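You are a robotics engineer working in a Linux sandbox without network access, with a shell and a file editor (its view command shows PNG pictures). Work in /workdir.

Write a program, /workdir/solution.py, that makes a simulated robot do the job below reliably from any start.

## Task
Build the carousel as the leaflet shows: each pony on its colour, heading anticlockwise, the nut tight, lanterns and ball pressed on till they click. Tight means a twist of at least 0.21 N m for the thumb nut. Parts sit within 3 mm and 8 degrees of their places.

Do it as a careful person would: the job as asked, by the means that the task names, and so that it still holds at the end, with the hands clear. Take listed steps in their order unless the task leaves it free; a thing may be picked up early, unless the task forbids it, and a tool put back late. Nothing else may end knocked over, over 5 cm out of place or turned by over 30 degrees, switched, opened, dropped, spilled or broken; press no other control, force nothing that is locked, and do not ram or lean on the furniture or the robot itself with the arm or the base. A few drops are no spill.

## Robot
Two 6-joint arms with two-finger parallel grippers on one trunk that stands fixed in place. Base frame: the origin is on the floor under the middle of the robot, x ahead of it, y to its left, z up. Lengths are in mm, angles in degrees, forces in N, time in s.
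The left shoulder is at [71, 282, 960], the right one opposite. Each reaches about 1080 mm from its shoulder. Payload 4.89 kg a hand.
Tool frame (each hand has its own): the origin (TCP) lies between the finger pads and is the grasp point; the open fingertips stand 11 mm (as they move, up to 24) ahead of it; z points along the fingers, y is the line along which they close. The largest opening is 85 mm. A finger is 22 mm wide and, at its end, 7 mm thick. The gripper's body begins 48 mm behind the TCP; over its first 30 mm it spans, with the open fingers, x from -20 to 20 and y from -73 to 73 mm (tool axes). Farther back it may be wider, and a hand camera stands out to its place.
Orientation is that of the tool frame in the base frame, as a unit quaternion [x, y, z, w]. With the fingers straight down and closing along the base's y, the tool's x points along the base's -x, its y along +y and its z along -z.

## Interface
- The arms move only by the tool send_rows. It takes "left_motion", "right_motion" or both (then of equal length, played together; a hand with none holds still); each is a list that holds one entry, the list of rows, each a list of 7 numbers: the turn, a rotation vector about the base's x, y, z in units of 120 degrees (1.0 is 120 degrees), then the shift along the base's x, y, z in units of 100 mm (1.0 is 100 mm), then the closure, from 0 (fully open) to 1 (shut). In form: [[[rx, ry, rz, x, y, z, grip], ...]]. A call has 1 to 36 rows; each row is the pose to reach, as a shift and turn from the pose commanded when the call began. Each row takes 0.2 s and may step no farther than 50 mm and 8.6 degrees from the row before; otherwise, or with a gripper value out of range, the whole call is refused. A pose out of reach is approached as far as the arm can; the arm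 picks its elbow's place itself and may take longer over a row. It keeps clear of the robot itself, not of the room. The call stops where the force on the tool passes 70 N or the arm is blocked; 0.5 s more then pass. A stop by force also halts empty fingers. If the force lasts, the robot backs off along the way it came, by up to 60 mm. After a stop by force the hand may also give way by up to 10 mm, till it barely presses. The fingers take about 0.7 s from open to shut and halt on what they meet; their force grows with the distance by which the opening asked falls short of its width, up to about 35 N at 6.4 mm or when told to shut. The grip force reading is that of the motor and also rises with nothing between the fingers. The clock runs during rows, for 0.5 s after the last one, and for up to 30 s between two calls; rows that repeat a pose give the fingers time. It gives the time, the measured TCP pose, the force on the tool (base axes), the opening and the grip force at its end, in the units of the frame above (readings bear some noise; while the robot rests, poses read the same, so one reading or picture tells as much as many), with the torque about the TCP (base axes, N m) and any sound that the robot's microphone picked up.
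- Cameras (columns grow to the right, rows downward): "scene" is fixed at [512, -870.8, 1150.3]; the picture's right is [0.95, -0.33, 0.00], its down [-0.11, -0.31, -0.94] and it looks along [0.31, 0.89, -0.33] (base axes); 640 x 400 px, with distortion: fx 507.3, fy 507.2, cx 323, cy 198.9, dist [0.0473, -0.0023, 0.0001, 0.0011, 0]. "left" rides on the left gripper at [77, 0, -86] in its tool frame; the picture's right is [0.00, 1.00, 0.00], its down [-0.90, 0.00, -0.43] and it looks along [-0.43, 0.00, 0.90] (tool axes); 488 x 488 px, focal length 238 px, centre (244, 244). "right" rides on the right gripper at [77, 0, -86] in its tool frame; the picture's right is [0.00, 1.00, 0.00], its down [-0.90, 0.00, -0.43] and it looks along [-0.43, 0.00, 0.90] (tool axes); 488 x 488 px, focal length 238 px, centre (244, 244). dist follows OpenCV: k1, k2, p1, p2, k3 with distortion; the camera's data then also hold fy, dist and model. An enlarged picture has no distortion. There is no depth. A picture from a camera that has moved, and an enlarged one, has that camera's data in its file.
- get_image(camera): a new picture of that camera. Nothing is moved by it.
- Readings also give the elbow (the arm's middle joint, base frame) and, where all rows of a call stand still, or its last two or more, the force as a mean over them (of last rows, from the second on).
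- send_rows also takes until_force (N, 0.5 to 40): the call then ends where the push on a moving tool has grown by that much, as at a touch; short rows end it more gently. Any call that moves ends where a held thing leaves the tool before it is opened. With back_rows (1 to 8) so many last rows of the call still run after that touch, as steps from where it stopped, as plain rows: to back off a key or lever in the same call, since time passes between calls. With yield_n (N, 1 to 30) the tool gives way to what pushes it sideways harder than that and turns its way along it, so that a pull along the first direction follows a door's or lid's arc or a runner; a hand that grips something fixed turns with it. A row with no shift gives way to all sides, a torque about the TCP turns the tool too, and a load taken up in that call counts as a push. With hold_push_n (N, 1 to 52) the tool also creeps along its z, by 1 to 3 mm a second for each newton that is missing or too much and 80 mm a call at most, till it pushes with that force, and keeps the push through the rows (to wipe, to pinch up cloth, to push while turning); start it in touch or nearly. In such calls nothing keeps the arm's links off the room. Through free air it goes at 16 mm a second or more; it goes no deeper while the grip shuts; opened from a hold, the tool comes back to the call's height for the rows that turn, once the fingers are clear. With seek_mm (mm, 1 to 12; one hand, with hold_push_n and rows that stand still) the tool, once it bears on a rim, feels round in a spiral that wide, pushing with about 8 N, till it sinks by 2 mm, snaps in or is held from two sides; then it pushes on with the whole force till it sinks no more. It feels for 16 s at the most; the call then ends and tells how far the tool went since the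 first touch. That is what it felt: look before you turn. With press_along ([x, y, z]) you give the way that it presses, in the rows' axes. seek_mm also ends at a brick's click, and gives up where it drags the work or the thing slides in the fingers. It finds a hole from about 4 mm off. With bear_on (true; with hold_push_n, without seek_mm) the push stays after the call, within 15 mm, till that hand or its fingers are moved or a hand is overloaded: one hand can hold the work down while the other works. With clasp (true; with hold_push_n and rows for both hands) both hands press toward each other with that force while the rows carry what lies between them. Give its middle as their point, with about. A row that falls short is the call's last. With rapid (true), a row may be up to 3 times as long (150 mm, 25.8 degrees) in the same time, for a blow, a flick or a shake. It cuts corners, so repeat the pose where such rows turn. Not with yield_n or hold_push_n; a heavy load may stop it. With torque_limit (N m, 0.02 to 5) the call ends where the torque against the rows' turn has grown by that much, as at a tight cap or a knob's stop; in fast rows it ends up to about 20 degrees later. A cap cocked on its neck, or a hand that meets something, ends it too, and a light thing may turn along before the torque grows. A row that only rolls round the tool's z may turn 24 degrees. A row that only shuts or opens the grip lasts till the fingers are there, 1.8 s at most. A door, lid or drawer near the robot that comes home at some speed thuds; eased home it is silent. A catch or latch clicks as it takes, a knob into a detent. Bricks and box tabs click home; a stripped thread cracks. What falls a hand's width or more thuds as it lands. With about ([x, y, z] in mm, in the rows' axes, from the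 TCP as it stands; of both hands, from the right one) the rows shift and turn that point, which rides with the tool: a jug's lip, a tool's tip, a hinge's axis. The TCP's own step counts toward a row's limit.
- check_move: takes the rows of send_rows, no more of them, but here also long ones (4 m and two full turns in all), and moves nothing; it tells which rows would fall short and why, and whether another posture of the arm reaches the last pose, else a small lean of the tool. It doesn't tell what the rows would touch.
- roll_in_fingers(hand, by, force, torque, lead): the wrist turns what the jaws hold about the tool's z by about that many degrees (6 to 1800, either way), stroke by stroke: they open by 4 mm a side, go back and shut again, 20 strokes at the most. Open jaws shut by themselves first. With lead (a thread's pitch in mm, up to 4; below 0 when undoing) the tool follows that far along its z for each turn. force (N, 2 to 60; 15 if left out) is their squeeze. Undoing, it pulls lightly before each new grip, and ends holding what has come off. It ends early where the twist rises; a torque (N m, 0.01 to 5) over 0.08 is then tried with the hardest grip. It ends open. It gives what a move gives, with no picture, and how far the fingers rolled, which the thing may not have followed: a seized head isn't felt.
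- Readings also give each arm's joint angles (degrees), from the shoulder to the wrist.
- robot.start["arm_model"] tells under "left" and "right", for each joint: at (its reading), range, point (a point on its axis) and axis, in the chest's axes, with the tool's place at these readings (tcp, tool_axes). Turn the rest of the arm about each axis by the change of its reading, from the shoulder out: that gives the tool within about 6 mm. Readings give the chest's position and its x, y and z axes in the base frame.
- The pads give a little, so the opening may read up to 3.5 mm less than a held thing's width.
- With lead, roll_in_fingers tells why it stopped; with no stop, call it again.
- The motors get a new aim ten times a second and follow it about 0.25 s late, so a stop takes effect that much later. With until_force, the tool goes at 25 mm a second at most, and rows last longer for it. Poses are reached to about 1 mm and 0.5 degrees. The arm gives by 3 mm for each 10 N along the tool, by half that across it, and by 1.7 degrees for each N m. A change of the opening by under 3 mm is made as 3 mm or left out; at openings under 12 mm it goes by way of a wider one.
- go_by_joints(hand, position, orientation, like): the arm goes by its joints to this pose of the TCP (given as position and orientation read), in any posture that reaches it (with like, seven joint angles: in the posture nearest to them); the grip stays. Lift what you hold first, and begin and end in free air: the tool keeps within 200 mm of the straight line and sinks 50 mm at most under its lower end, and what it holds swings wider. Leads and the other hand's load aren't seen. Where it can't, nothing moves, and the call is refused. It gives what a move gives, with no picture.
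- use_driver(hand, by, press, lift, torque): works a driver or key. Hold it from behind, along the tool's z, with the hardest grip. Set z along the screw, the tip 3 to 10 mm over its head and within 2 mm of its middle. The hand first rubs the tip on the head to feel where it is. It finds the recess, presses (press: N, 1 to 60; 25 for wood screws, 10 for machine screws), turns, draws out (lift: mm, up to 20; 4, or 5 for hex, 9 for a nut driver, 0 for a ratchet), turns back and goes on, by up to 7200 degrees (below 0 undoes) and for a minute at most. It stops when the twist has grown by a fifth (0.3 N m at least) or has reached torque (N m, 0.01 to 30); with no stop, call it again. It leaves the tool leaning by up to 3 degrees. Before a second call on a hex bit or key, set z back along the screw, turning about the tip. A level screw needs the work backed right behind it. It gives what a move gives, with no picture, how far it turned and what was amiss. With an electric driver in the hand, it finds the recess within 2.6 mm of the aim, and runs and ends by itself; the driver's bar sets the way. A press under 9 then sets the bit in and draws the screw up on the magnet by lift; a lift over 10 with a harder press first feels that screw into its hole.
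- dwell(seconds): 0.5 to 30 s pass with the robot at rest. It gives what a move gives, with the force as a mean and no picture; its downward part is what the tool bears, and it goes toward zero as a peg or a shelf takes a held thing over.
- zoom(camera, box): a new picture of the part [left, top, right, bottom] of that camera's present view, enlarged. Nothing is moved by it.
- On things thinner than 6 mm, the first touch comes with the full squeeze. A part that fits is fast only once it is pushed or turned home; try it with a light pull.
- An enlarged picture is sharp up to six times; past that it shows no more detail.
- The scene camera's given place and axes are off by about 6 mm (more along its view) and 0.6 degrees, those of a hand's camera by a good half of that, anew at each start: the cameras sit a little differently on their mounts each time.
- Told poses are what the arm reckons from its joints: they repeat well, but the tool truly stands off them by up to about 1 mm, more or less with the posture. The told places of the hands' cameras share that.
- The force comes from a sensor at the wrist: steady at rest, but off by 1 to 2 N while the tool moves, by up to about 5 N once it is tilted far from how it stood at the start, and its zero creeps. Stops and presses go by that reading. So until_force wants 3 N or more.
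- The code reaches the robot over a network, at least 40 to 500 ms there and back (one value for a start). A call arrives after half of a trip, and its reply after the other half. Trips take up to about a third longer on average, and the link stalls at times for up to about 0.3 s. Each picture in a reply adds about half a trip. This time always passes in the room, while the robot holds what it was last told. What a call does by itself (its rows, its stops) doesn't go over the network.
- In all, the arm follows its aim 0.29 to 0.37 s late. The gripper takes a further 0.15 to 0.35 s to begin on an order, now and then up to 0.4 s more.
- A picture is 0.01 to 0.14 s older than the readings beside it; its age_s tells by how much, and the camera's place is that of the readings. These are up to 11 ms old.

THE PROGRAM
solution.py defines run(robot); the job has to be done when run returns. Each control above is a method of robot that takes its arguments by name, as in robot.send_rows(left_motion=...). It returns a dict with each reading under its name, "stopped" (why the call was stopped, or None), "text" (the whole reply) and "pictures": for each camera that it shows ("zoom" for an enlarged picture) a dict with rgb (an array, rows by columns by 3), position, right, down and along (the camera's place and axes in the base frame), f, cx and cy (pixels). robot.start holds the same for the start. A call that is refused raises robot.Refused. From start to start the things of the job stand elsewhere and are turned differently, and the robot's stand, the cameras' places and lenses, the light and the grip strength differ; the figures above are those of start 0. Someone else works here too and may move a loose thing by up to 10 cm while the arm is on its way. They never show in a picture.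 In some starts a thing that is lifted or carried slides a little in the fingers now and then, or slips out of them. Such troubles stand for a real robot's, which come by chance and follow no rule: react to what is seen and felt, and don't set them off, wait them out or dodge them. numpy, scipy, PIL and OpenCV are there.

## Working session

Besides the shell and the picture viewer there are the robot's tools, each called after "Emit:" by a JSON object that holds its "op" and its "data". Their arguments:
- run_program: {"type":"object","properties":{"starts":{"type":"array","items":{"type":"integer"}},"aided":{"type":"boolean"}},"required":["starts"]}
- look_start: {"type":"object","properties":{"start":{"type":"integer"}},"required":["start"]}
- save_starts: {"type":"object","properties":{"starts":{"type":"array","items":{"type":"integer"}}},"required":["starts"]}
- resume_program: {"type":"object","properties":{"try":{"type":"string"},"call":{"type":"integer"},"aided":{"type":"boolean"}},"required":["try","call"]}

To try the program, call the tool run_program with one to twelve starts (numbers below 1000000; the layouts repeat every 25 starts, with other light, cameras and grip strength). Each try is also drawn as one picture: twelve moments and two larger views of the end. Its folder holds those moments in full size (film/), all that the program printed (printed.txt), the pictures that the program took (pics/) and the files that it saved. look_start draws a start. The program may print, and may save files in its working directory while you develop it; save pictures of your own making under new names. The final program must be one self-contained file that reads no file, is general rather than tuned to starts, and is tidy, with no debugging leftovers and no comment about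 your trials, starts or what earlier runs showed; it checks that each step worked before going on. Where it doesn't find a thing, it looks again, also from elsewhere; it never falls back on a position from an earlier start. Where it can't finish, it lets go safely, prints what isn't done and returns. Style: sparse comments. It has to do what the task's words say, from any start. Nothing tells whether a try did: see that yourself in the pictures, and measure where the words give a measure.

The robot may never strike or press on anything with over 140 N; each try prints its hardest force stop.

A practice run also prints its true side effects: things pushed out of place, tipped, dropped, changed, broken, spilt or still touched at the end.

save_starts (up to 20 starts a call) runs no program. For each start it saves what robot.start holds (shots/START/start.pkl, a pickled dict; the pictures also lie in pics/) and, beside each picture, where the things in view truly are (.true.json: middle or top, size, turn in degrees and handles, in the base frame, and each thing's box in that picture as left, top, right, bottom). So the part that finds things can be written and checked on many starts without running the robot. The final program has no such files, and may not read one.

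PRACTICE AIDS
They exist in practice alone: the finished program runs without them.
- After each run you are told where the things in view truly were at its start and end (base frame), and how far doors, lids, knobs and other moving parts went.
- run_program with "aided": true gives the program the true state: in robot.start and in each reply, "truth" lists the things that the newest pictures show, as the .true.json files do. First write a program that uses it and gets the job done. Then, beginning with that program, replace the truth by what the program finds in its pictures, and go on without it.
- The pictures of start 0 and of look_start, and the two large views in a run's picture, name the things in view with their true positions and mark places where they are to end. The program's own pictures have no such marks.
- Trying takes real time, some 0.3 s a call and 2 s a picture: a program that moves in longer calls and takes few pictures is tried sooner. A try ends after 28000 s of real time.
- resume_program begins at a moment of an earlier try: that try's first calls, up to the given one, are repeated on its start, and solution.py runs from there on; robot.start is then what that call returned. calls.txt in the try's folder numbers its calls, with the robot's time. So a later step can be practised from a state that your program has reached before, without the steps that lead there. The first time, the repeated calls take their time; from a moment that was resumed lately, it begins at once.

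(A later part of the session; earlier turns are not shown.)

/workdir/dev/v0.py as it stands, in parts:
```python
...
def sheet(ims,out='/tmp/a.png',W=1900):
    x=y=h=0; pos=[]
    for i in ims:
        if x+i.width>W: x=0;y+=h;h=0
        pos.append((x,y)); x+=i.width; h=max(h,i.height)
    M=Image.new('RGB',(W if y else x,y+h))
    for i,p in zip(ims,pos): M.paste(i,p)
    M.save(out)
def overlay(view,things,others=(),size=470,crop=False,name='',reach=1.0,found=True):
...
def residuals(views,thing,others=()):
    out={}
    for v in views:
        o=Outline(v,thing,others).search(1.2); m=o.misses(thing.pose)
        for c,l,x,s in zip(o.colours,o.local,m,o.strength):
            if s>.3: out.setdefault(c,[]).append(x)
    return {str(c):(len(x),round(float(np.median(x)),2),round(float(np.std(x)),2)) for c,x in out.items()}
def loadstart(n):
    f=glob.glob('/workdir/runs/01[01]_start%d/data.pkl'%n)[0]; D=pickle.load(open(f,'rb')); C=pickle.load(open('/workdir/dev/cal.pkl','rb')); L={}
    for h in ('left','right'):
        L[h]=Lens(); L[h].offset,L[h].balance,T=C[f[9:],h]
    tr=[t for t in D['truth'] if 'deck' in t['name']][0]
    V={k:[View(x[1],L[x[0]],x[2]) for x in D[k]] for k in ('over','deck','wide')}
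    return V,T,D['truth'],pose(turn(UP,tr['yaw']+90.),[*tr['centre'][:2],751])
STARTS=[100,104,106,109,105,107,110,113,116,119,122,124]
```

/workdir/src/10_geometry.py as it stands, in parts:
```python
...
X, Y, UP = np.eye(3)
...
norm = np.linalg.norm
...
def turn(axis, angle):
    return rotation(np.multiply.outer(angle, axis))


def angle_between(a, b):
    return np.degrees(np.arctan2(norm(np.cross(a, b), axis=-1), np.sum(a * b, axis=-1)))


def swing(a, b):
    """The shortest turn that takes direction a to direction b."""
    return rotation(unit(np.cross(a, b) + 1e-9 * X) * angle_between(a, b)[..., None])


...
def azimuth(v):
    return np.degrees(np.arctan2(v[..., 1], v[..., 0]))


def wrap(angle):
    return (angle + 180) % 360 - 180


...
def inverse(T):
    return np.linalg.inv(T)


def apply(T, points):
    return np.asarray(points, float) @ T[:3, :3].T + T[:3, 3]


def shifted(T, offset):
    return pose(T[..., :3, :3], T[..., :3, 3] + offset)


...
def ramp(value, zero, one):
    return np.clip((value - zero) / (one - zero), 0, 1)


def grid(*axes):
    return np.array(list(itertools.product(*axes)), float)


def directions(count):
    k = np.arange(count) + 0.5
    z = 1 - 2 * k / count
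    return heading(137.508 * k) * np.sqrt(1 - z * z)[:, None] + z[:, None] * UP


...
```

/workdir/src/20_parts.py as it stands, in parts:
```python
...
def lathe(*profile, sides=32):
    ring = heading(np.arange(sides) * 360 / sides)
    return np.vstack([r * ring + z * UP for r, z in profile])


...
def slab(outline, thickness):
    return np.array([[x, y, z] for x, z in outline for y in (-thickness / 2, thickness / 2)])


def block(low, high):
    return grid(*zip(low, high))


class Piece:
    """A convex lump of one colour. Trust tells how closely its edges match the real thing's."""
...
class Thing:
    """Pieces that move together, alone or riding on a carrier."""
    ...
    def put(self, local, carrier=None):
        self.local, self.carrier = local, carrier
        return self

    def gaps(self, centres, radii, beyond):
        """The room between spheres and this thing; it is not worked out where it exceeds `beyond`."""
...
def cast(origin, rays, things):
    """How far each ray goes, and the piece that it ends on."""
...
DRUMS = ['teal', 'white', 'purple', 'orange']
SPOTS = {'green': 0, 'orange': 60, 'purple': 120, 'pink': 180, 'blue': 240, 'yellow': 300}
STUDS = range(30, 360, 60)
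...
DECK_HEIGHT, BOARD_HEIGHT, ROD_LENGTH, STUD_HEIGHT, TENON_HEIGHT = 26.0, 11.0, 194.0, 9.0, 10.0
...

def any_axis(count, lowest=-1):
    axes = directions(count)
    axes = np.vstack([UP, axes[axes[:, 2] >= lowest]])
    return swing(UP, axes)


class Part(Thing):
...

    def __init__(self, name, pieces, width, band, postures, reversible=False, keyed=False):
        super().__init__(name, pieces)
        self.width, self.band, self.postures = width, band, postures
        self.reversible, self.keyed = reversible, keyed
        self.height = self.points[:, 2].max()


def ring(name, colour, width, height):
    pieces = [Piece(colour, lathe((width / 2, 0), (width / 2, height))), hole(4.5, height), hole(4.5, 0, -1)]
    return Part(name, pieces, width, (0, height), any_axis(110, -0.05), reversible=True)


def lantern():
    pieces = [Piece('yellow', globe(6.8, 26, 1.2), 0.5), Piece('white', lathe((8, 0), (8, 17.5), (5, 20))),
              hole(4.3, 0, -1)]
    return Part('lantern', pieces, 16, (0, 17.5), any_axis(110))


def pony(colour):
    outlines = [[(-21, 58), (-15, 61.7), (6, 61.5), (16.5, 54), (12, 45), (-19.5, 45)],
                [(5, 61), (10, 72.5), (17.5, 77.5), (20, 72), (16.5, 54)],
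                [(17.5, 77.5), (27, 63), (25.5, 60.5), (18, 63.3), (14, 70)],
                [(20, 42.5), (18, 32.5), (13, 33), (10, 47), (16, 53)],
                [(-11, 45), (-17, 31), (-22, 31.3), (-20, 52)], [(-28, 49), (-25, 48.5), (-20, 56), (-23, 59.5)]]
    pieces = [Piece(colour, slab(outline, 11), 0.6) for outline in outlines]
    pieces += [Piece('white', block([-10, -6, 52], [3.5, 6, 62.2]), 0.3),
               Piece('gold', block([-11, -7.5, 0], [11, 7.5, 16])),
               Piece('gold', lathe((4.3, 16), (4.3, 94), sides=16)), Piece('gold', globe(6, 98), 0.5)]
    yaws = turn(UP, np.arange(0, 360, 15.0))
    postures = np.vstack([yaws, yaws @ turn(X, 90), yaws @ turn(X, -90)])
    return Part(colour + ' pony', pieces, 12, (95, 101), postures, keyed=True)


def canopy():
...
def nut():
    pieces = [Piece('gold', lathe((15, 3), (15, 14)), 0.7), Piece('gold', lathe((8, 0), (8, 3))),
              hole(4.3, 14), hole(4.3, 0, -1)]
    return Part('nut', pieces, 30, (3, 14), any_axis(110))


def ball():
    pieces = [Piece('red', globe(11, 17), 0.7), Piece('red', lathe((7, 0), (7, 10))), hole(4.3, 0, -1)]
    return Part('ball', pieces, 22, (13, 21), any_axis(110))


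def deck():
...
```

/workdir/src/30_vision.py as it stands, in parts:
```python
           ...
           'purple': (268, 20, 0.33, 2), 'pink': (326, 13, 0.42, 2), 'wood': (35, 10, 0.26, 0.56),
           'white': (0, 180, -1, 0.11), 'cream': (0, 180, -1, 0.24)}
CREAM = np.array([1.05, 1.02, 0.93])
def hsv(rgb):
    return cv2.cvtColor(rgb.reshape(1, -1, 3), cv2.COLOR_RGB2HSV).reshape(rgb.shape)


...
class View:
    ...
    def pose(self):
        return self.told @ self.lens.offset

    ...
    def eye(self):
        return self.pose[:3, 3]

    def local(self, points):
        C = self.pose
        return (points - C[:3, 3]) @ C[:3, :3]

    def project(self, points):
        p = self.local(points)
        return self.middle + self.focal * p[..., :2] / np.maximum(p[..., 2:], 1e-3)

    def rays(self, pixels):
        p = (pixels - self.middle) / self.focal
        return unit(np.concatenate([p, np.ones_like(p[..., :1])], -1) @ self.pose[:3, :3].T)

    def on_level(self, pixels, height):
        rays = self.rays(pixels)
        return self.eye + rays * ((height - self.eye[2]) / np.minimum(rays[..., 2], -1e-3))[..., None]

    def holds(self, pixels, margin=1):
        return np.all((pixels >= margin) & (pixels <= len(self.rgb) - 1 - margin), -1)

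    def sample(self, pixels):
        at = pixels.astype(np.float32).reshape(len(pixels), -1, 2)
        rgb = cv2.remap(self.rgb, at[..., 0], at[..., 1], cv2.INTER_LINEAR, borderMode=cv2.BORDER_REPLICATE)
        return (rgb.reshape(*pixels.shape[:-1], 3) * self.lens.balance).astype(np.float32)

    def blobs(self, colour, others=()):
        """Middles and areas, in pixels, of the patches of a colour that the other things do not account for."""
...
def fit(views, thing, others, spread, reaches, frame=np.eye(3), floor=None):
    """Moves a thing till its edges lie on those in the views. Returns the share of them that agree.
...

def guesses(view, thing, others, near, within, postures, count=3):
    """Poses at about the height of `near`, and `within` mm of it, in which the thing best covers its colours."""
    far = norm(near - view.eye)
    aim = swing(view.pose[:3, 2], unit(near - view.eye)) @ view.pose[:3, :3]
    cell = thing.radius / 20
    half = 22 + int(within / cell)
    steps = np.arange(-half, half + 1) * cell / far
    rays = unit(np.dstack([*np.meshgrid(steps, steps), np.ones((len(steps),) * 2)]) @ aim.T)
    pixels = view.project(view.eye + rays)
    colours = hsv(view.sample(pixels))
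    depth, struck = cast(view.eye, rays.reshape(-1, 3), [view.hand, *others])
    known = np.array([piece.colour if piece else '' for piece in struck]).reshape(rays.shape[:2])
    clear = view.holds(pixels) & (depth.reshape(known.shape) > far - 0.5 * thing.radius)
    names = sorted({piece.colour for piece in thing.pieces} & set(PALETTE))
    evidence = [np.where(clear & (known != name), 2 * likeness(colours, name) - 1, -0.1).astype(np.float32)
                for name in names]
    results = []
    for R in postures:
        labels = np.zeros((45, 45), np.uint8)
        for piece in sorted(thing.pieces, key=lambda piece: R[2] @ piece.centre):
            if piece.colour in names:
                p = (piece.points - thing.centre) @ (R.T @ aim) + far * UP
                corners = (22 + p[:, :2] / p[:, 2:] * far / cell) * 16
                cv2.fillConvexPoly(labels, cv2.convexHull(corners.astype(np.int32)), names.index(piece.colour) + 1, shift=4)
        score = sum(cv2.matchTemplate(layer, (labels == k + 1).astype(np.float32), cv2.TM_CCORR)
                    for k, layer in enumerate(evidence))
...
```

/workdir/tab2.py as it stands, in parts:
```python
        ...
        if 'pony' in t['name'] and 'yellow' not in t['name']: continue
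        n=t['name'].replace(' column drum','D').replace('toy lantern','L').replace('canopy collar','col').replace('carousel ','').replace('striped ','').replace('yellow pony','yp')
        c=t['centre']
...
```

View /tmp/a.png

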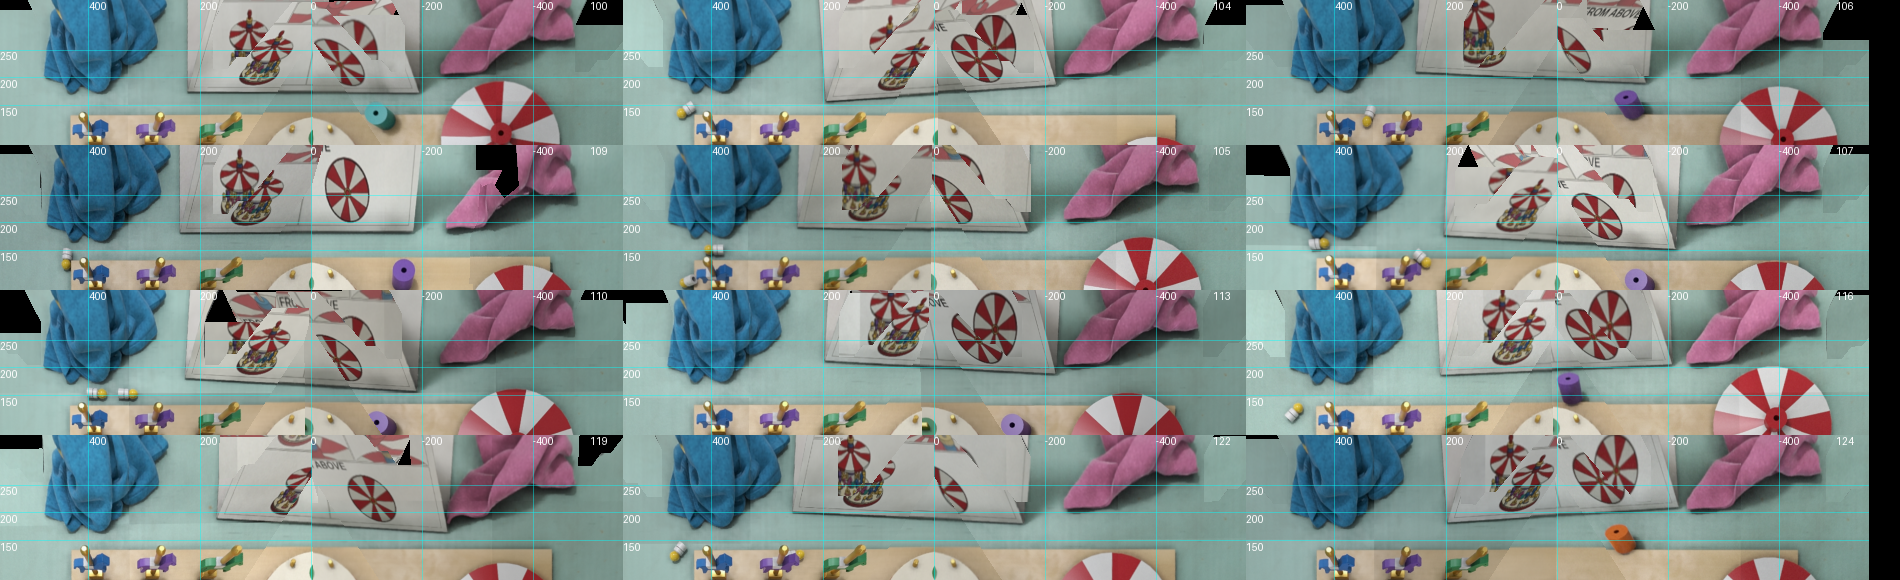

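```bash
cd /workdir && rm -f /tmp/a.png
sed -i "s/'white': (0, 180, -1, 0.11), 'cream': (0, 180, -1, 0.24)}/'white': (0, 180, -1, 0.11), 'paper': (0, 180, -1, 0.14), 'cream': (0, 180, -1, 0.24)}/" src/30_vision.py
cat > src/40_world.py <<'E'
# ---------------------------------------------------------------- the bench and what is known to be on it

SEEN = 0.3


class Bench:
    """The board's frame has its origin on its top, where the deck belongs; x points to the leaflet."""

    def __init__(self):
        self.deck = deck()
        self.board = Thing('board', [Piece('wood', block([-170, -430, -BOARD_HEIGHT], [130, 430, 0]))])
        self.ground = Thing('ground', [Piece('table', block([-240, -625, -60], [400, 565, -BOARD_HEIGHT]), 0),
                                       Piece('wood', block([-170, -430, -60], [130, 430, 0]), 0)])
        pegs = [Piece('wood', lathe((3.5, 0), (3.5, 7), sides=8) + [x, y, 0], 0)
                for x in (-125, -60) for y in (200, 280, 360)]
        tenons = [Piece('gold', block([x - 3.5, y - 7, 0], [x + 3.5, y + 7, TENON_HEIGHT]), 0)
                  for x in (20, 85) for y in (195, 290, 385)]
        self.rack = Thing('rack', pegs + tenons)
        blue = [[172, 380, -11], [172, 430, -11], [190, 478, -11], [400, 460, -11], [400, 290, -11], [250, 290, -11],
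                [182, 375, 35], [182, 430, 35], [225, 350, 100], [225, 420, 100], [320, 330, 110], [320, 430, 110]]
        pink = [[195, -230, -11], [195, -290, -11], [250, -470, -11], [400, -470, -11], [400, -280, -11],
                [195, -235, 25], [245, -330, 75], [260, -420, 75], [340, -310, 80], [340, -420, 80]]
        self.cloths = Thing('cloths', [Piece('blue', np.array(blue, float), 0), Piece('pink', np.array(pink, float), 0)])
        screen = [[x, y, z] for x, y in [(-325, -620), (-580, -555), (-800, -650), (-325, -900)] for z in (-700, 225)]
        self.furniture = Thing('furniture', [Piece('grey', np.array(screen, float), 0),
                                             Piece('grey', block([-30, -1100, -700], [500, -650, 700]), 0)])
        self.leaflet = Thing('leaflet', [Piece('paper', slab([(0, -11), (4, -11), (150, 258), (146, 260)], 415))])
        for thing in self.ground, self.rack, self.cloths, self.furniture:
            thing.put(np.eye(4), self.board)
        self.drums = [ring(colour + ' drum', colour, 36, 28) for colour in DRUMS]
        self.lanterns = [lantern() for _ in STUDS]
        self.ponies = [pony(colour) for colour in SPOTS]
        self.canopy, self.collar, self.nut, self.ball = canopy(), ring('collar', 'blue', 26, 10), nut(), ball()
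        self.parts = [self.canopy, *self.ponies, *self.drums, self.collar, self.nut, self.ball, *self.lanterns]

    def things(self, *without):
        every = [self.ground, self.rack, self.cloths, self.furniture, self.leaflet, self.deck, *self.parts]
        return [thing for thing in every if thing.local is not None and thing not in without]

    def loose(self):
        return [part for part in self.parts if part.carrier is None]

    def lay_out(self):
        self.board.put(shifted(self.deck.pose, -DECK_HEIGHT * UP))
        self.leaflet.put(self.board.pose @ pose(p=[165, 0, 0]))

    def fit_fixtures(self, views):
        others = [self.cloths, self.deck]
        fit(views, self.board, others, [40, 40, 1e-3, 1e-3, 1e-3, 8], [50, 30, 15, 8, 4, 2])
        self.leaflet.put(self.board.pose @ pose(p=[178, 0, 0]))
        if fit(views, self.leaflet, others, [20, 30, 1e-3, 1e-3, 1e-3, 4], [45, 30, 15, 8, 4]) < 0.1:
            self.leaflet.put(self.board.pose @ pose(p=[150, 0, 0]))

    def over_table(self, point):
        x, y, _ = apply(inverse(self.board.pose), point)
        return -250 < x < 300 and -635 < y < 575

    def unrest(self, part):
        """How far a part is from lying on the table, the board or the deck."""
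        points = apply(part.pose, part.points)
        return abs(min(thing.gaps(points, np.zeros(len(points)), 20).min() for thing in (self.ground, self.deck)))

    def sightings(self, view, part, near, within):
        """The score and pose of each way in which a loose part could lie near a place."""
        others, before, found = self.things(part), part.local, []
        for T in guesses(view, part, others, near, within, part.postures):
            ray = apply(T, part.centre) - view.eye
            for level in self.board.pose[2, 3] + np.array([-BOARD_HEIGHT, 0, DECK_HEIGHT]):
                part.put(shifted(T, ray * (level - apply(T, part.points)[:, 2].min()) / min(ray[2], -1)))
                if self.unrest(part) < 9:
                    fit([view], part, others, [6, 6, 6, 12, 12, 12], [4, 2.5], floor=(level, 1.5))
                    score = fit([view], part, others, [6, 6, 6, 12, 12, 12], [1.5, 1.2], floor=(level, 0.5))
                    found.append((score * ramp(self.unrest(part), 8, 3), part.pose))
        part.put(before)
        return found

    def scan(self, views, parts):
        """Searches whole views for loose parts; those not found lose their place."""
        for part in parts:
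            part.put(None)
        for _, group in itertools.groupby(parts, lambda part: part.name):
            group, found = list(group), []
            part, colour = group[0], group[0].pieces[0].colour
            patch = np.vstack([piece.points for piece in part.pieces if piece.colour == colour])
            height = self.board.pose[2, 3] + min(patch[:, 2].mean(), part.radius) - 5
            for view in views:
                for pixel, area in zip(*view.blobs(colour, self.things())):
                    near = view.on_level(pixel, height)
                    size = np.sqrt(area) * view.local(near)[2] / view.focal / norm(np.ptp(patch, axis=0))
                    if self.over_table(near) and 0.15 < size < 1:
                        found += self.sightings(view, part, near, part.radius)
            for score, T in sorted(found, key=lambda sighting: -sighting[0]):
                taken = [other.middle for other in parts if other.local is not None]
                if group and score > SEEN and all(norm(apply(T, part.centre) - at) > 15 for at in taken):
                    group[0].score = score
                    group.pop(0).put(T)
E
cat > dev/survey_eval.py <<'E'
exec(open('/workdir/dev/v0.py').read())
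def names(t): return t['name'].replace(' column drum',' drum').replace('toy ','').replace('canopy collar','collar').replace('striped ','')
out={}
for n in [int(a) for a in sys.argv[1:]] or STARTS:
    V,T,tr,B0=loadstart(n); b=Bench(); b.deck.put(T); b.lay_out(); t=time.time()
    if n==124: b.board.put(B0)
    b.fit_fixtures(V['wide']); b.scan(V['wide'],b.parts)
    e=inverse(B0)@b.board.pose; l=inverse(B0)@b.leaflet.pose
    s=f'{n} {time.time()-t:.0f}s board {e[:2,3].round(0)} leaf {l[:2,3].round(0)} {azimuth(l[:3,0]):.0f}'
    s+=' low '+' '.join(f'{p.name[:8]}{p.score:.2f}' for p in b.parts if p.local is not None and p.score<.45)
    s+=' | MISSING '+str([p.name for p in b.parts if p.local is None])
    for x in tr:
        ps=[p for p in b.parts if p.name==names(x) and p.local is not None]
        if ps:
            p=min(ps,key=lambda p:norm(p.middle-x['centre'])); d=p.middle-x['centre']; tilt=angle_between(p.pose[:3,2],UP)
            if p.reversible: tilt=min(tilt,180-tilt)
            xt=min(x['tilt'],180-x['tilt']) if p.reversible else x['tilt']
            if norm(d)>3 or abs(tilt-xt)>8: s+=f' !{p.name} {d.round(0)} tilt {tilt:.0f}/{xt}'
    s+=f" nut {angle_between(b.nut.pose[:3,2],UP):.0f}" if b.nut.local is not None else ''
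    print(s,flush=True); out[n]={'board':b.board.pose,'leaflet':b.leaflet.pose,'deck':b.deck.pose,'parts':[p.local for p in b.parts]}
    pickle.dump(out[n],open(f'/workdir/dev/world{n}.pkl','wb'))
E
python3 dev/survey_eval.py
```

```text
100 22s board [-2. -1.] leaf [175.  14.] -0 low  | MISSING [] !canopy [-2. -1.  3.] tilt 1/0 !lantern [-2. -0.  5.] tilt 70/90 nut 176
104 21s board [-1. -0.] leaf [174. -10.] 4 low  | MISSING [] !canopy [-1. -0.  3.] tilt 1/0 !lantern [-2. -1.  5.] tilt 70/90 nut 50
106 22s board [-1. -1.] leaf [201.  49.] -3 low  | MISSING [] !canopy [-1. -1.  3.] tilt 1/0 !collar [-1. -1.  4.] tilt 24/0 !lantern [-1. -0.  8.] tilt 59/90 nut 172
109 18s board [-1. -1.] leaf [185.  31.] 1 low lantern0.43 | MISSING [] !teal drum [ 4. -2.  6.] tilt 25/0 nut 171
105 20s board [-1. -1.] leaf [191.  42.] -1 low  | MISSING [] !white drum [-2.  1.  2.] tilt 9/0 !canopy [-1. -1.  3.] tilt 1/0 !collar [-1. -0.  3.] tilt 14/0 !lantern [-2. -1.  3.] tilt 79/90 nut 56
107 21s board [-0.  0.] leaf [167.  -6.] -3 low  | MISSING [] !blue pony [2. 3. 0.] tilt 1/0 !canopy [ 0. -1.  3.] tilt 1/0 !lantern [-1.  2.  6.] tilt 68/89 nut 165
110 20s board [-1.  0.] leaf [171.  13.] -3 low  | MISSING [] !canopy [-1. -0.  3.] tilt 1/0 !collar [-1.  1.  2.] tilt 10/0 !lantern [-1. 54.  4.] tilt 74/90 !lantern [-1.  1.  3.] tilt 79/90 nut 67
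113 23s board [-1. -0.] leaf [203. -12.] -3 low  | MISSING [] !orange drum [-1. -2.  2.] tilt 7/0 !canopy [-0. -0.  3.] tilt 1/0 !lantern [-2. -0.  3.] tilt 80/90 nut 3
116 23s board [-0.  0.] leaf [199.   3.] 2 low  | MISSING [] !teal drum [ 6. -2.  8.] tilt 40/0 !canopy [-1. -0.  3.] tilt 1/0 !collar [-2.  1.  4.] tilt 21/0 !lantern [-1.  3. -0.] tilt 90/90 !lantern [-2.  0.  4.] tilt 76/90 nut 171
119 21s board [-1.  0.] leaf [178. -37.] -4 low  | MISSING [] !teal drum [1. 1. 7.] tilt 28/0 !white drum [491. 157.   5.] tilt 87/0 !collar [-3.  0.  2.] tilt 8/0 !lantern [-2. -1.  5.] tilt 73/90 nut 2
122 23s board [-0. -1.] leaf [194.  51.] -3 low  | MISSING [] !teal drum [-0. -1.  7.] tilt 30/0 !white drum [ 2. -2.  5.] tilt 18/0 !canopy [-1. -0.  3.] tilt 1/0 !collar [-1.  0.  4.] tilt 21/0 !lantern [-162.  -67.    3.] tilt 78/90 !lantern [ 1. -0.  3.] tilt 78/90 nut 71
124 23s board [-1.  1.] leaf [198. -11.] 4 low  | MISSING ['lantern'] !lantern [103. -60.  11.] tilt 91/90 nut 84
```

```bash
cd /workdir && python3 - <<'E'
s=open('src/20_parts.py').read()
s=s.replace('''def any_axis(count, lowest=-1):
    axes = directions(count)
    axes = np.vstack([UP, axes[axes[:, 2] >= lowest]])
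    return swing(UP, axes)
''','''def postures(*tilts):
    """A round part's orientations with its axis at these angles from upright."""
    return np.vstack([turn(UP, np.arange(0, 360, 15.0 if tilt % 180 else 360)) @ turn(Y, tilt) for tilt in tilts])
''')
s=s.replace('''    def __init__(self, name, pieces, width, band, postures, reversible=False, keyed=False):
        super().__init__(name, pieces)
        self.width, self.band, self.postures = width, band, postures
''','''    def __init__(self, name, pieces, width, band, rests, leans=(), reversible=False, keyed=False):
        super().__init__(name, pieces)
        self.width, self.band, self.rests, self.leans = width, band, rests, leans
''')
s=s.replace("(0, height), any_axis(110, -0.05), reversible=True)","(0, height), postures(0, 90), postures(25, 45), reversible=True)")
s=s.replace("(0, 17.5), any_axis(110))","(0, 17.5), postures(0, 90), postures(55, 73, 107, 125))")
s=s.replace("    postures = np.vstack([yaws, yaws @ turn(X, 90), yaws @ turn(X, -90)])\n","    rests = np.vstack([yaws, yaws @ turn(X, 90), yaws @ turn(X, -90)])\n").replace("(95, 101), postures, keyed","(95, 101), rests, keyed")
s=s.replace("(3, 14), any_axis(110))","(3, 14), postures(0, 90, 180), postures(20, 40, 145))")
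s=s.replace("(13, 21), any_axis(110))","(13, 21), postures(0, 77, 180), postures(45, 105, 130))")
open('src/20_parts.py','w').write(s)
s=open('src/30_vision.py').read()
s=s.replace("def guesses(view, thing, others, near, within, postures, count=3):","def guesses(view, thing, others, near, within, orientations, count):").replace("for R in postures:","for R in orientations:")
open('src/30_vision.py','w').write(s)
s=open('src/40_world.py').read()
a=s.index("    def sightings"); 
s=s[:a]+'''    def leaning(self, part):
        x, y, _ = apply(inverse(self.board.pose) @ part.pose, part.points).T
        over = (x > -170) & (x < 130) & (abs(y) < 430)
        return over.any() and not over.all()

    def sighting(self, views, part, near, within):
        """The score and pose of the likeliest way in which a loose part lies near a place in the first view."""
        view, others, before, best = views[0], self.things(part), part.local, (0, None)
        for orientations, count, tilt in (part.rests, 3, 1.5), (part.leans, 2, 10):
            for T in guesses(view, part, others, near, within, orientations, count):
                ray = apply(T, part.centre) - view.eye
                for level in self.board.pose[2, 3] + np.array([-BOARD_HEIGHT, 0, DECK_HEIGHT]):
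                    part.put(shifted(T, ray * (level - apply(T, part.points)[:, 2].min()) / min(ray[2], -1)))
                    if self.unrest(part) < 9:
                        spread = [6, 6, 6, tilt, tilt, 12]
                        score = fit(views, part, others, spread, [4, 2.5, 1.5, 1.2], floor=(level, 0.7))
                        score *= ramp(self.unrest(part), 8, 3) * (0.9 if part.pose[2, 2] < -0.8 else 1)
                        score *= 1 if orientations is part.rests else 0.95 if self.leaning(part) else 0.75
                        best = max(best, (score, part.pose), key=lambda sighting: sighting[0])
        part.put(before)
        return best

    def scan(self, views, parts):
        """Searches whole views for loose parts; those not found lose their place."""
        for part in parts:
            part.put(None)
        for _, group in itertools.groupby(parts, lambda part: part.name):
            group, found = list(group), []
            part, colour = group[0], group[0].pieces[0].colour
            patch = np.vstack([piece.points for piece in part.pieces if piece.colour == colour])
            height = self.board.pose[2, 3] + min(patch[:, 2].mean(), part.radius) - 5
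            clues = []
            for view in views:
                for pixel, area in zip(*view.blobs(colour, self.things())):
                    near = view.on_level(pixel, height)
                    size = np.sqrt(area) * view.local(near)[2] / view.focal / norm(np.ptp(patch, axis=0))
                    if self.over_table(near) and 0.15 < size < 1:
                        clues.append((norm(near - view.eye), view, near))
            for _, view, near in sorted(clues, key=lambda clue: clue[0]):
                if all(score < 0.5 or norm(apply(T, part.centre) - near) > part.radius for score, T in found):
                    also = [other for other in views if other is not view and other.holds(other.project(near))]
                    also.sort(key=lambda other: norm(near - other.eye))
                    found.append(self.sighting([view, *also[:1]], part, near, part.radius))
            for score, T in sorted(found, key=lambda sighting: -sighting[0]):
                taken = [other.middle for other in parts if other.local is not None]
                if group and score > SEEN and all(norm(apply(T, part.centre) - at) > 15 for at in taken):
                    group[0].score = score
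                    group.pop(0).put(T)
'''
open('src/40_world.py','w').write(s)
s=open('dev/survey_eval.py').read()
s=s.replace("if norm(d)>3 or","if norm(d)>4 or")
open('dev/survey_eval.py','w').write(s)
E
python3 dev/survey_eval.py 100 104 106 109 105 107 > /tmp/o1 & python3 dev/survey_eval.py 110 113 116 119 122 124 > /tmp/o2; wait; cat /tmp/o1 /tmp/o2
```

```text
100 35s board [-2. -1.] leaf [175.  14.] -0 low  | MISSING [] !canopy [-2. -1.  4.] tilt 1/0 nut 1
104 34s board [-1. -0.] leaf [174. -10.] 4 low  | MISSING [] !canopy [-1. -0.  4.] tilt 0/0 nut 50
106 31s board [-1. -1.] leaf [201.  49.] -3 low  | MISSING [] !canopy [-1. -1.  4.] tilt 0/0 nut 1
109 29s board [-1. -1.] leaf [185.  31.] 1 low lantern0.40 | MISSING [] !canopy [-1. -1.  4.] tilt 0/0 nut 0
105 30s board [-1. -1.] leaf [191.  42.] -1 low  | MISSING [] nut 27
107 30s board [-0.  0.] leaf [167.  -6.] -3 low  | MISSING [] nut 0
110 37s board [-1.  0.] leaf [171.  13.] -3 low nut0.38 | MISSING [] !canopy [-1. -0.  4.] tilt 1/0 nut 4
113 38s board [-1. -0.] leaf [203. -12.] -3 low teal dru0.42 | MISSING [] !canopy [-0. -0.  4.] tilt 0/0 nut 2
116 33s board [-0.  0.] leaf [199.   3.] 2 low teal dru0.42 | MISSING [] !canopy [-1. -1.  4.] tilt 0/0 nut 0
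119 30s board [-1.  0.] leaf [178. -37.] -4 low teal dru0.34 | MISSING [] !teal drum [-2.  2.  2.] tilt 6/0 !white drum [445. 150.   4.] tilt 88/0 !canopy [-2.  1.  5.] tilt 0/0 nut 1
122 31s board [-0. -1.] leaf [194.  51.] -3 low teal dru0.31 white dr0.43 nut0.38 | MISSING [] !teal drum [-0.  2.  3.] tilt 12/0 !canopy [-1. -0.  4.] tilt 1/0 nut 1
124 25s board [-1.  1.] leaf [198. -11.] 4 low nut0.34 | MISSING ['lantern'] !lantern [104. -60.  12.] tilt 88/90 nut 90
```

```bash
cd /workdir && cat >> dev/v0.py <<'E'
def loadworld(n):
    W=pickle.load(open(f'/workdir/dev/world{n}.pkl','rb')); b=Bench(); b.board.put(W['board']); b.leaflet.put(W['leaflet']); b.deck.put(W['deck'])
    for p,T in zip(b.parts,W['parts']): p.put(T)
    return b
E
cat > /tmp/t.py <<'E'
exec(open('/workdir/dev/v0.py').read())
ims=[]
def best(V,p): return min([v for v in V['wide'] if v.holds(v.project(p))],key=lambda v:norm(v.eye-p))
for n,names in [(119,['teal drum','white drum']),(122,['teal drum','white drum','nut']),(124,['nut']),(110,['nut']),(104,['nut','ball']),(105,['nut','ball']),(100,['canopy','yellow pony','ball'])]:
    V,T,tr,B=loadstart(n); b=loadworld(n)
    for p in b.parts:
        if p.name in names: ims.append(overlay(best(V,p.middle),[p],b.things(p),size=236,crop=1.8 if p.radius<30 else 1.05,name=f'{n} {p.name}'))
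for n,at in [(119,(655,-4,754)),(124,(669,449,748))]:
    V,T,tr,B=loadstart(n); b=loadworld(n); p=b.drums[1]; p.put(pose(p=np.array(at)-[0,0,14])); ims.append(overlay(best(V,p.middle),[p],b.things(p),size=236,crop=1.8,name=f'{n} true'))
sheet(ims)
# colour statistics
S={}
for n in STARTS[:-1]:
    V,T,tr,B=loadstart(n); b=loadworld(n)
    if n==119: b.drums[1].put(None)
    for v in V['wide']:
        px=grid(np.arange(3,976,5.),np.arange(3,700,5.)); things=[v.hand]+b.things()
        hs=[cast(v.eye,v.rays(px+o),things) for o in ([2,2],[-2,2],[0,-3])]
        ok=(hs[0][1]==hs[1][1])&(hs[0][1]==hs[2][1])
        c=hsv(v.sample(px[None])[0]); owner={id(pc):t.name for t in things for pc in t.pieces}
        for k in np.flatnonzero(ok):
            pc=hs[0][1][k]
            if pc is not None: S.setdefault((pc.colour,owner[id(pc)].split()[-1]),[]).append(c[k])
for k in sorted(S):
    c=np.array(S[k]); m=np.degrees(np.angle(np.exp(1j*np.radians(c[:,0])).mean())); h=wrap(c[:,0]-m)+m%360
    if len(c)>50 and k[1] not in('furniture','gripper'): print(k,len(c),'h',np.percentile(h,[3,20,50,80,97]).round(0),'s',np.percentile(c[:,1],[3,20,50,80,97]),'v',np.percentile(c[:,2],[3,50,97]))
E
python3 /tmp/t.py
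```

```text
('blue', 'cloths') 18488 h [168. 202. 203. 205. 206.] s [0.19 0.67 0.74 0.76 0.8 ] v [0.17 0.45 0.65]
('blue', 'collar') 1199 h [212. 213. 214. 215. 216.] s [0.55 0.7  0.81 0.83 0.85] v [0.23 0.51 0.63]
('blue', 'deck') 1720 h [213. 214. 215. 215. 218.] s [0.16 0.48 0.7  0.77 0.8 ] v [0.43 0.57 0.72]
('blue', 'pony') 974 h [212. 213. 214. 215. 217.] s [0.5  0.7  0.76 0.8  0.82] v [0.31 0.48 0.7 ]
('cream', 'deck') 57252 h [38. 43. 45. 46. 48.] s [0.09 0.11 0.12 0.13 0.24] v [0.56 0.75 0.88]
('gold', 'deck') 2423 h [-11.  26.  40.  50. 169.] s [0.26 0.48 0.64 0.78 0.97] v [0.15 0.52 0.94]
('gold', 'nut') 1562 h [33. 39. 41. 43. 51.] s [0.58 0.64 0.68 0.7  0.77] v [0.27 0.47 0.92]
('gold', 'pony') 6187 h [25. 33. 36. 41. 56.] s [0.37 0.64 0.74 0.8  0.87] v [0.28 0.49 0.95]
('green', 'deck') 1145 h [106. 141. 142. 144. 147.] s [0.18 0.42 0.54 0.6  0.63] v [0.35 0.45 0.6 ]
('green', 'pony') 1251 h [112. 130. 138. 142. 147.] s [0.39 0.5  0.58 0.62 0.67] v [0.2  0.36 0.59]
('hole', 'canopy') 53 h [-4. -1. -0. 15. 26.] s [0.5  0.7  0.92 0.98 1.  ] v [0.03 0.1  0.19]
('hole', 'collar') 88 h [200. 217. 225. 366. 399.] s [0.04 0.21 0.51 0.76 0.91] v [0.04 0.09 0.18]
('hole', 'drum') 301 h [-135.  -93.   18.  144.  182.] s [0.01 0.08 0.85 0.97 0.99] v [0.02 0.12 0.29]
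('hole', 'nut') 59 h [21. 33. 36. 42. 50.] s [0.53 0.7  0.81 0.9  0.97] v [0.01 0.14 0.42]
('orange', 'deck') 1425 h [17. 19. 20. 20. 21.] s [0.54 0.65 0.77 0.8  0.83] v [0.57 0.71 0.84]
('orange', 'drum') 4719 h [18. 19. 20. 20. 21.] s [0.7  0.78 0.82 0.85 0.87] v [0.32 0.65 0.79]
('orange', 'pony') 1006 h [17. 19. 20. 21. 21.] s [0.64 0.77 0.83 0.86 0.87] v [0.43 0.64 0.84]
('paper', 'leaflet') 47546 h [ -1.  46.  59.  80. 116.] s [0.02 0.04 0.05 0.09 0.71] v [0.27 0.6  0.78]
('pink', 'cloths') 18291 h [155. 165. 333. 336. 506.] s [0.07 0.18 0.42 0.48 0.52] v [0.1  0.48 0.71]
('pink', 'deck') 1059 h [323. 324. 324. 325. 329.] s [0.42 0.47 0.54 0.64 0.66] v [0.42 0.64 0.83]
('pink', 'pony') 942 h [323. 324. 328. 332. 338.] s [0.49 0.58 0.65 0.67 0.69] v [0.39 0.61 0.8 ]
('purple', 'deck') 1803 h [261. 262. 263. 264. 282.] s [0.23 0.45 0.55 0.6  0.61] v [0.41 0.51 0.66]
('purple', 'drum') 3578 h [261. 263. 264. 279. 301.] s [0.32 0.42 0.5  0.57 0.61] v [0.16 0.47 0.66]
('purple', 'pony') 513 h [261. 262. 264. 271. 278.] s [0.36 0.45 0.53 0.58 0.61] v [0.25 0.46 0.73]
('red', 'ball') 1050 h [356. 357. 358. 359. 362.] s [0.65 0.75 0.79 0.81 0.83] v [0.28 0.44 0.57]
('red', 'canopy') 27208 h [353. 357. 357. 358. 358.] s [0.44 0.74 0.8  0.83 0.85] v [0.37 0.49 0.67]
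('red', 'deck') 9362 h [-3. -1.  3.  6. 24.] s [0.44 0.68 0.76 0.79 0.82] v [0.2  0.33 0.54]
('steel', 'deck') 1719 h [ 16.  32.  38.  44. 182.] s [0.05 0.15 0.21 0.27 0.32] v [0.25 0.43 0.55]
('table', 'ground') 443630 h [ 39. 158. 162. 164. 168.] s [0.06 0.18 0.2  0.23 0.25] v [0.25 0.53 0.72]
('teal', 'drum') 3679 h [157. 172. 179. 180. 181.] s [0.42 0.59 0.72 0.8  0.83] v [0.19 0.41 0.6 ]
('white', 'canopy') 25202 h [ 22. 116. 181. 212. 285.] s [0.   0.01 0.01 0.02 0.03] v [0.54 0.68 0.82]
('white', 'drum') 3244 h [ 29.  97. 186. 206. 223.] s [0.01 0.01 0.02 0.06 0.18] v [0.35 0.71 0.84]
('white', 'lantern') 3934 h [-12.  36. 123. 215. 257.] s [0.   0.01 0.02 0.05 0.29] v [0.34 0.67 0.86]
('white', 'pony') 886 h [207. 228. 372. 402. 435.] s [0.01 0.01 0.03 0.08 0.15] v [0.39 0.64 0.8 ]
('wood', 'ground') 467867 h [33. 35. 36. 37. 39.] s [0.27 0.3  0.34 0.37 0.42] v [0.4  0.64 0.79]
('wood', 'rack') 421 h [32. 34. 36. 37. 38.] s [0.3  0.35 0.39 0.44 0.53] v [0.28 0.56 0.77]
('yellow', 'deck') 1378 h [44. 45. 46. 46. 47.] s [0.46 0.57 0.72 0.74 0.77] v [0.59 0.71 0.84]
('yellow', 'lantern') 1669 h [42. 45. 46. 47. 48.] s [0.57 0.75 0.81 0.83 0.85] v [0.45 0.7  0.86]
('yellow', 'pony') 1356 h [40. 44. 46. 47. 47.] s [0.63 0.73 0.81 0.83 0.87] v [0.4  0.67 0.88]
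```

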